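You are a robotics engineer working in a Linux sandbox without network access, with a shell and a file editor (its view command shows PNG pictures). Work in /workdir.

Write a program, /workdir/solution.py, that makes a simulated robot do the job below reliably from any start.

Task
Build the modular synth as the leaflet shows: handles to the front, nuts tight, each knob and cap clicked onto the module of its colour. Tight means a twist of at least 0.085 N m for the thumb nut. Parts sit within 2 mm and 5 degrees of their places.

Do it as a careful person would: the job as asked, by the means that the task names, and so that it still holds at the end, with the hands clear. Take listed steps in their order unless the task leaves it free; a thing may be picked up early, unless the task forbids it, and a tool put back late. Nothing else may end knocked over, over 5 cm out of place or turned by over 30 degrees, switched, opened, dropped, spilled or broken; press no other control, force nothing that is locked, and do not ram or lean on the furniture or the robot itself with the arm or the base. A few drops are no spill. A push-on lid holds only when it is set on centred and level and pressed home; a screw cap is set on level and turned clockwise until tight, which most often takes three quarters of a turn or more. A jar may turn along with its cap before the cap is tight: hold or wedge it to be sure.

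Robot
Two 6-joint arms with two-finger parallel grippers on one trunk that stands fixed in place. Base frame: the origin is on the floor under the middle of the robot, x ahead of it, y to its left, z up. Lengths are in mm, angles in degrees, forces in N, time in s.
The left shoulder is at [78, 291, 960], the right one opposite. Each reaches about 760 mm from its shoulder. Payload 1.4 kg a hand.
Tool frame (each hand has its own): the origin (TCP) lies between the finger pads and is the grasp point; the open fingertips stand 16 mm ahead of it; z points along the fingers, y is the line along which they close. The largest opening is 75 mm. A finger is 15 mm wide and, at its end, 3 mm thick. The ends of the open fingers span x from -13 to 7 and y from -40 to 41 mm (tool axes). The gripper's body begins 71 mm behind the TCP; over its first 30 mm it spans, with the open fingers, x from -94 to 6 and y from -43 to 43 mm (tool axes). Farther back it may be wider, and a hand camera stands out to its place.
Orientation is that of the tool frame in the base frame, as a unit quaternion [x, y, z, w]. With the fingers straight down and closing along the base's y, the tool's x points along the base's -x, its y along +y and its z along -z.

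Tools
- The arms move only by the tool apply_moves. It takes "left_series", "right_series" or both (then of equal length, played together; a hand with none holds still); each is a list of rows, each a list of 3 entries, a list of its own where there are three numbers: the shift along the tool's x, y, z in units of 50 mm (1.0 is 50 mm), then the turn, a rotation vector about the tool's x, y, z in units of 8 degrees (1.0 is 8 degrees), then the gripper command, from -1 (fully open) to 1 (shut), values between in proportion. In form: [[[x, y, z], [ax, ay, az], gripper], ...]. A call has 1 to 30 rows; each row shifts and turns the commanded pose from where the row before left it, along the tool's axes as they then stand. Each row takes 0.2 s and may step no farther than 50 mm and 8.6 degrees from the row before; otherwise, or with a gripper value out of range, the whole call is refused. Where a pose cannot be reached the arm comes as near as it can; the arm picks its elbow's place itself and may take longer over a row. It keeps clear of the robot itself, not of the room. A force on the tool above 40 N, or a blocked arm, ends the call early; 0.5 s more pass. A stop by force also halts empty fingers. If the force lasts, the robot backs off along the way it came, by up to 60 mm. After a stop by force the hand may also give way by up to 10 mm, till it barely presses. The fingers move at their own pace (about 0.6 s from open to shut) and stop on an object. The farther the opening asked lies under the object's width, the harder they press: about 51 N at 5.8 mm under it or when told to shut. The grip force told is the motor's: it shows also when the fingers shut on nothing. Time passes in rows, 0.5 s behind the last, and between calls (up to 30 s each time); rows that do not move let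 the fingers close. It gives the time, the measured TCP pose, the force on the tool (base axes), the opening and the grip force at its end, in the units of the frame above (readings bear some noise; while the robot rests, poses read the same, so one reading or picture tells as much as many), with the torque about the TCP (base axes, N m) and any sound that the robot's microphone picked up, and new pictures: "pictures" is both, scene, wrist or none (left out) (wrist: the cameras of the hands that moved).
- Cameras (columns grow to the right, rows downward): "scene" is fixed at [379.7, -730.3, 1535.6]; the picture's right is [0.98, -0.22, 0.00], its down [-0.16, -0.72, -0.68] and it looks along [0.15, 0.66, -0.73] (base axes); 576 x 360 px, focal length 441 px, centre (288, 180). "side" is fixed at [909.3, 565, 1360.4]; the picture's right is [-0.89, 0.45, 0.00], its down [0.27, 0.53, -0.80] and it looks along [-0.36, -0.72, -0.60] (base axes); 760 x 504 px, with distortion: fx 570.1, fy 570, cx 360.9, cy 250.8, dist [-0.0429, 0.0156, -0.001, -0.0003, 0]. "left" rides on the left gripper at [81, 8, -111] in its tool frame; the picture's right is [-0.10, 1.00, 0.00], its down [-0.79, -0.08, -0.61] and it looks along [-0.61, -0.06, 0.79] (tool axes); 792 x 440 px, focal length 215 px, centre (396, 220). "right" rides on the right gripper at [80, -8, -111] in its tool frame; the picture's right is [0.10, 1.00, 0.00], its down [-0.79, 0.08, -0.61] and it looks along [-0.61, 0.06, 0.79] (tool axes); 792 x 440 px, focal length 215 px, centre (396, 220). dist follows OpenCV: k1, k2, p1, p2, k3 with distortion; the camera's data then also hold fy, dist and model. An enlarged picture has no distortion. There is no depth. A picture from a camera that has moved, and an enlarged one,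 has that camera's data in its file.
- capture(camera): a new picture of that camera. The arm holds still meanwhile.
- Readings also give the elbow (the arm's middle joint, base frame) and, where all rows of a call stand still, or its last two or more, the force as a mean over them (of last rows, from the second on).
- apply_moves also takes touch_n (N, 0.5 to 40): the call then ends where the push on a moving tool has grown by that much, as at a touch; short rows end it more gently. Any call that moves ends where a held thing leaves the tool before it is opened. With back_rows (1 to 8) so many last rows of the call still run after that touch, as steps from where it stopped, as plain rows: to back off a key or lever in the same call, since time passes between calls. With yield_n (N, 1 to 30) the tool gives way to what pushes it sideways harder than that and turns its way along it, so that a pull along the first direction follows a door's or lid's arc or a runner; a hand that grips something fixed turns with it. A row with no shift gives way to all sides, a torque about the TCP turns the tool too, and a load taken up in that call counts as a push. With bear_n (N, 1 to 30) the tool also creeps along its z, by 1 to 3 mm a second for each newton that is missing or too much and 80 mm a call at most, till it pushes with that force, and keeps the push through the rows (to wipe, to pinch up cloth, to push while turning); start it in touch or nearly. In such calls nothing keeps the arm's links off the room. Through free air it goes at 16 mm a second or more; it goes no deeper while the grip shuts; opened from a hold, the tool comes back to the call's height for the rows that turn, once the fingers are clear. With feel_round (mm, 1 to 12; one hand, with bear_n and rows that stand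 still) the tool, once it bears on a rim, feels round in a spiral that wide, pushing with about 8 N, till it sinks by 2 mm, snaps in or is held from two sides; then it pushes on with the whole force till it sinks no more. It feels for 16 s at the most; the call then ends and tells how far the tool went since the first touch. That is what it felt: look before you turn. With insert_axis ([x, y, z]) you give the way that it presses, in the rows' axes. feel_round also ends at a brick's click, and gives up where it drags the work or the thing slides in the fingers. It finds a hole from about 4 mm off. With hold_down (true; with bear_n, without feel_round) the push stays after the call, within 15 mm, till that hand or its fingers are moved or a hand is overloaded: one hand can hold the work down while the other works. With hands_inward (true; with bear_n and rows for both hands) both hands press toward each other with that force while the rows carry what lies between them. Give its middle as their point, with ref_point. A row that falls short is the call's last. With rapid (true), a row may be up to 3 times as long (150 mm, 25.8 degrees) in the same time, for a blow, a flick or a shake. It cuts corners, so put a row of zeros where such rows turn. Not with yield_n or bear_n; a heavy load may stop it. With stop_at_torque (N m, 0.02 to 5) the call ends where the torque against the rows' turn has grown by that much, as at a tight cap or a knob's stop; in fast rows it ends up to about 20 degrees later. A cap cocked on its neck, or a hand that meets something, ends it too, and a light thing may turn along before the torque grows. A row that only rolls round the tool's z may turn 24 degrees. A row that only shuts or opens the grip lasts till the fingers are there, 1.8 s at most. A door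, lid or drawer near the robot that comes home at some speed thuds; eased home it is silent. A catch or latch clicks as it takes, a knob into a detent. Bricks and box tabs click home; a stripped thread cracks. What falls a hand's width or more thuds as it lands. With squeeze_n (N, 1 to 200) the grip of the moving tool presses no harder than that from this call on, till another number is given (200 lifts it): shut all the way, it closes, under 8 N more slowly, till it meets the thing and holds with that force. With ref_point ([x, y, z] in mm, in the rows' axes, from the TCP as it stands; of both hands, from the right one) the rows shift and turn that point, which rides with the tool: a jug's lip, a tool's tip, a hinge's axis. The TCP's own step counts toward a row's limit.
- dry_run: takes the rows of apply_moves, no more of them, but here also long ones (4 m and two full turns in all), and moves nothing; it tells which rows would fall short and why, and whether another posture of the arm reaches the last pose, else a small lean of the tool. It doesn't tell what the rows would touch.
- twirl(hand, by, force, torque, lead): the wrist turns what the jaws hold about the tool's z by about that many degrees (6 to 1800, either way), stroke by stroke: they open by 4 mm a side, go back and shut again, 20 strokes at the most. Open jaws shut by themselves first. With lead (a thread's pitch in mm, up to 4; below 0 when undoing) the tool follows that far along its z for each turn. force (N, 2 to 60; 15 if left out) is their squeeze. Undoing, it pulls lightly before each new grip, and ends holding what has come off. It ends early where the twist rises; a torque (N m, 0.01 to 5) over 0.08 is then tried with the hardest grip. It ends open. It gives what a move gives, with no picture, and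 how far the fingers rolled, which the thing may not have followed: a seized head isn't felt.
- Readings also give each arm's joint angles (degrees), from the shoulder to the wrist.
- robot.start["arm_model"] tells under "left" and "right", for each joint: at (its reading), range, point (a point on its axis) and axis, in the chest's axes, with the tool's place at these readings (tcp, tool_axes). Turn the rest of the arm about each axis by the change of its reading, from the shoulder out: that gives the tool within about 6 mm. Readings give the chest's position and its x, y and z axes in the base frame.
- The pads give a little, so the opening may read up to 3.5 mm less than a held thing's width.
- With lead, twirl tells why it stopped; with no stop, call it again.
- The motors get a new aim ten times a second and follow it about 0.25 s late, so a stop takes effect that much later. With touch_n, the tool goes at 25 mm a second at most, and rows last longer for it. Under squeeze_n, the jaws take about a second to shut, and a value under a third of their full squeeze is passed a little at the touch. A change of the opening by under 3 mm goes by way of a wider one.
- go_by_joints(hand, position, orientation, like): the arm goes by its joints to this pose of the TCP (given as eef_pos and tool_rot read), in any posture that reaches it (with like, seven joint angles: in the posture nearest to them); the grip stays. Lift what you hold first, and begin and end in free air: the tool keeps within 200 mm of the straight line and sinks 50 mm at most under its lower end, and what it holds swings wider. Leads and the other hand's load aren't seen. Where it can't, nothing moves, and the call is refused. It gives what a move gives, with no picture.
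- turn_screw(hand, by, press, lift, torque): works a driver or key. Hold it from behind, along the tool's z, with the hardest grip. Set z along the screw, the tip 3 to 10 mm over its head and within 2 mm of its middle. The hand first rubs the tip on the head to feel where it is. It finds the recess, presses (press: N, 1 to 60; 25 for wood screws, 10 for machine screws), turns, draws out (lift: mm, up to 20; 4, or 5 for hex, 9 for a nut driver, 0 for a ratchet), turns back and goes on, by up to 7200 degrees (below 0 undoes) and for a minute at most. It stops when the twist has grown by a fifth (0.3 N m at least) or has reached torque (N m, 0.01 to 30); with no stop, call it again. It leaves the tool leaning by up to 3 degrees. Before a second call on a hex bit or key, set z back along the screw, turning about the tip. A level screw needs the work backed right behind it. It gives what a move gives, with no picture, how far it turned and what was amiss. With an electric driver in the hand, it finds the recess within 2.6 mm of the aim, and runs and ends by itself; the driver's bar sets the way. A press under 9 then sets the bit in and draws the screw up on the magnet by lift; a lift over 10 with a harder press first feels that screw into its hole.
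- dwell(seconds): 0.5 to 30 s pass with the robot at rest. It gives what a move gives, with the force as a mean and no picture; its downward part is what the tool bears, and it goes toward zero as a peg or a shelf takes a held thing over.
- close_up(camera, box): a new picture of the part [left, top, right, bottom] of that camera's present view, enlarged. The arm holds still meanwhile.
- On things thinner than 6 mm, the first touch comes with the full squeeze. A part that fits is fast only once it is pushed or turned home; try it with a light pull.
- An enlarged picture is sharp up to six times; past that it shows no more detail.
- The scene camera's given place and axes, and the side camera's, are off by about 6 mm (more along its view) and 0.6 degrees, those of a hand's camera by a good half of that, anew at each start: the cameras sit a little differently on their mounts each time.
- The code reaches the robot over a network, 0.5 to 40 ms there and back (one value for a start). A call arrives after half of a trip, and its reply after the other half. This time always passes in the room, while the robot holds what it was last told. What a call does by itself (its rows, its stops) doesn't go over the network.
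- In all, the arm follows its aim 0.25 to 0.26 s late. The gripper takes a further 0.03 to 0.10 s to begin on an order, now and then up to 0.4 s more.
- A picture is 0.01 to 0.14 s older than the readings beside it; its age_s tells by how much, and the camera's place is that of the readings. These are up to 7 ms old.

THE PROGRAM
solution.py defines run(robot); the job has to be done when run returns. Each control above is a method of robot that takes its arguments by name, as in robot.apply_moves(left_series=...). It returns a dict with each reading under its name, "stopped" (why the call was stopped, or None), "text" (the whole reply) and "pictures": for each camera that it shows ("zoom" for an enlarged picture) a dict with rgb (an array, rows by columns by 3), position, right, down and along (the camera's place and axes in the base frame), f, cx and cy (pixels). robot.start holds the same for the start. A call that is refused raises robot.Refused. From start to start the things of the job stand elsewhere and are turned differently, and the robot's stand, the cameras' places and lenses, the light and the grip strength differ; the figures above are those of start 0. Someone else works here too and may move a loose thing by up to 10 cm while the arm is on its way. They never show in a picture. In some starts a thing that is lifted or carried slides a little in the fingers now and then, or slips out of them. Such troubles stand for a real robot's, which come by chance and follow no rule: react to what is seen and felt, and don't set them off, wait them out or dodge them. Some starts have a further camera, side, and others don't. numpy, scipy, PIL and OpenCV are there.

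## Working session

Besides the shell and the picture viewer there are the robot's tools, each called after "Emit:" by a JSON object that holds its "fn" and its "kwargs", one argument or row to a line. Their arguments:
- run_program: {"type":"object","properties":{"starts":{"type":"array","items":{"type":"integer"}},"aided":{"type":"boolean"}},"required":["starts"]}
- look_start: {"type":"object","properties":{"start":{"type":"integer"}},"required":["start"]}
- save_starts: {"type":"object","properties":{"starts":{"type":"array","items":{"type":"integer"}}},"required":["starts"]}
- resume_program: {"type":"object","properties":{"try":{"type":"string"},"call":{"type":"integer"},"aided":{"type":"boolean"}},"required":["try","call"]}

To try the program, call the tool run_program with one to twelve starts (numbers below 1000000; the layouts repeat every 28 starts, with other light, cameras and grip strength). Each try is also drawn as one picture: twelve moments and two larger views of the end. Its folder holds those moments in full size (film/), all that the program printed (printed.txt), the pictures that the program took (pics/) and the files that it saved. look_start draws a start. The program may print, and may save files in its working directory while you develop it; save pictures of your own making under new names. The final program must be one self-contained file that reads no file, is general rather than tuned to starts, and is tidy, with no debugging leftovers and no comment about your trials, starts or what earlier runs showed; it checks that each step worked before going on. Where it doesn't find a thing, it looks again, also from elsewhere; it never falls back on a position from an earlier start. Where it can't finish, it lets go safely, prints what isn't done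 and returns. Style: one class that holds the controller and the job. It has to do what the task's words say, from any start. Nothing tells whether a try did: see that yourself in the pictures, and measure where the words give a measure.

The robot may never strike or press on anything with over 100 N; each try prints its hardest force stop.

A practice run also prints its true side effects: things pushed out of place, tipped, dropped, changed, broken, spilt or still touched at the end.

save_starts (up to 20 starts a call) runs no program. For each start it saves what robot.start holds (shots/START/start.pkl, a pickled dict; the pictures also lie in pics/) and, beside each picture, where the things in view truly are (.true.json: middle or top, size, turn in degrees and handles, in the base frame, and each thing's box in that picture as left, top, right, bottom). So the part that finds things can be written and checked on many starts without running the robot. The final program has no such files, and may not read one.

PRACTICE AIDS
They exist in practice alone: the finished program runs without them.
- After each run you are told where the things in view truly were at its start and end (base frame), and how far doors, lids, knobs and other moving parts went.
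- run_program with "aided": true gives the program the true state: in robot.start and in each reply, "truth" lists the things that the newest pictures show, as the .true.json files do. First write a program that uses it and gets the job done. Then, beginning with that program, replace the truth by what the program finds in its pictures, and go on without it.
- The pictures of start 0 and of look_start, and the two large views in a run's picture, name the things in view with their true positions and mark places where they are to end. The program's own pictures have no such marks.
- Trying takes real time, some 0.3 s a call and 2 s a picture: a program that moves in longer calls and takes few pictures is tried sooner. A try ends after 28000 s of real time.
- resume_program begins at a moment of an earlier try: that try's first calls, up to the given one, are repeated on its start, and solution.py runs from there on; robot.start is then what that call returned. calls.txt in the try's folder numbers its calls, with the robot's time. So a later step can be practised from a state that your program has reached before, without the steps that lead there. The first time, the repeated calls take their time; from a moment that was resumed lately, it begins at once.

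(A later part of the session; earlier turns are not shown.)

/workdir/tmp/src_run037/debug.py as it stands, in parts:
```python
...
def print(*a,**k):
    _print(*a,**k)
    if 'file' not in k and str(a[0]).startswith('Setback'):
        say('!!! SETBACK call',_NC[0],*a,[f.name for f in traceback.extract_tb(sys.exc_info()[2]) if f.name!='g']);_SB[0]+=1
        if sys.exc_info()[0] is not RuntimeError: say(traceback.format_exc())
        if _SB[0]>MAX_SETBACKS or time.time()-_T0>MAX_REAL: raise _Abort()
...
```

View /workdir/tmp/a.png

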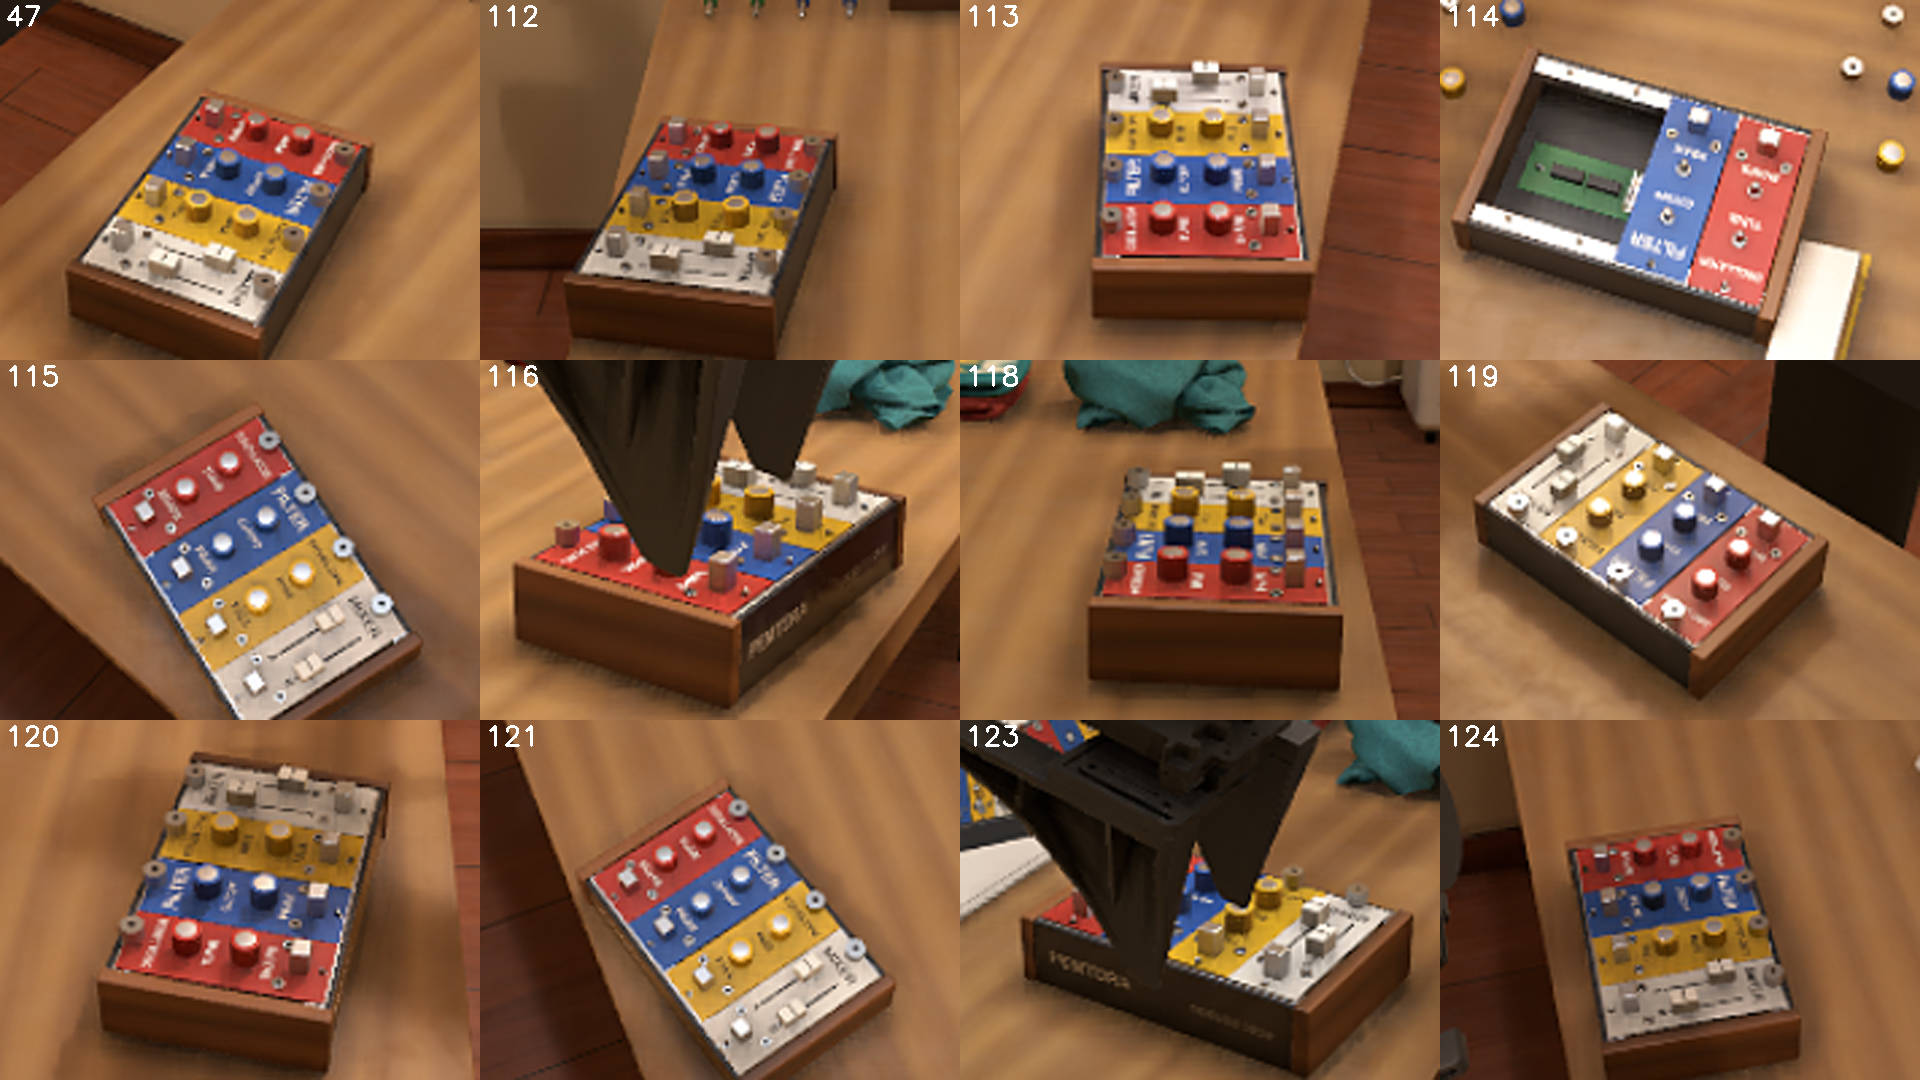

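```bash
cd /workdir && cmp solution.py tmp/solution_run037.py && echo same && wc -l solution.py && python -c "import ast;ast.parse(open('solution.py').read());print('ok')" && grep -nE "open\(|imwrite|pickle|truth|\.save\(" solution.py; grep -nE "^class |^def " solution.py
```

```text
same
1892 solution.py
ok
22:def rot(vector):
26:def turn_of(pose):
30:def frame(place=(0, 0, 0), axes=np.eye(3)):
36:def level(x=0.0, y=0.0, z=0.0, yaw=0.0):
40:def up(pose, height):
44:def yaw_of(pose):
48:def wrap(angle, period=360):
52:def carry(pose, points):
57:def nudged(pose, step):
62:def gap(goal, pose):
67:def between(start, end, pace, turn):
74:def both(axes):
79:def turning(points, axes, place):
86:def convex(corners, paint=None, sharp=False):
91:def prism(rim, z0, z1, paint=None, sharp=False):
95:def box(x0, x1, y0, y1, z0, z1, paint=None):
99:def ring(x, y, radius, sides=32):
104:def drum(x, y, radius, z0, z1, paint=None, sharp=False):
108:def lathed(x, y, profile, paint=None, sides=32):
112:def rounded_box(x0, x1, y0, y1, z0, z1, radius, paint=None):
119:def moved(solids, pose):
123:def cloud_of(solids, spacing):
135:def shape_of(solids, spacing=1.2):
169:def joined(parts):
179:def hidden(shape, eye, points, margin=0.0):
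208:def case_solids():
221:def board_solids():
229:def module_solids(colour):
245:def knob_solids(colour):
250:def nut_solids():
254:def cap_solids():
259:def tool_at(place, heading=0.0, lean=0.0):
267:def kind_of(solids, tint, face, holds, symmetry=1, entry=0.0, leans=range(-8, 49, 4)):
282:def standing(solids, axes):
288:def tipped(kind, underside):
333:def view_of(picture):
339:def pixels(view, points):
344:def in_view(view, points, border=3):
349:def unblocked(points, blockers):
357:def sample(image, places):
362:def likeness(rgb, paint):
378:def outline(view, shape, pose, blockers):
397:def edge_strengths(image, line, reach):
413:def edge_candidates(image, line, reach):
422:def misses(view, line, pose):
432:def refine(views, shape, pose, guess, trust, blockers=(), widths=(8, 4, 2, 1)):
457:def scored(fit, ignored=()):
465:def likely_shifts(view, shape, pose, reach, blockers=(), count=3):
493:def locate(views, shape, guess, trust, reach, yaws, blockers):
506:def locate_askew(view, shape, guess, trust, hand, blockers):
518:def best_fit(fits):
548:def finger_solids(opening):
553:def hand_cloud(opening):
559:def joints_of(poses, straightest=FOREARM_KINK):
576:def links_of(joints):
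588:def rows_for(start, end, rapid):
595:def lead_to_press(joints):
611:def disc(radius):
616:def grown(chart, radius):
620:def without_specks(chart, radius):
624:def fill(chart, points, value):
630:def footprint(points):
634:def chart_at(chart, points):
639:def headroom(terrain, poses, cloud):
645:def tinted(shades, tint):
659:def top_rim(kind):
664:def tint_share(view, shades, kind, pose):
669:def peaks_of(chart, least, count):
678:def patches_in(mask, length, breadth):
691:def behind_edge(woodiness):
703:def spots_in(shades, free):
730:def insist(condition, trouble):
735:class SynthBuilder:
1891:def run(robot):
```

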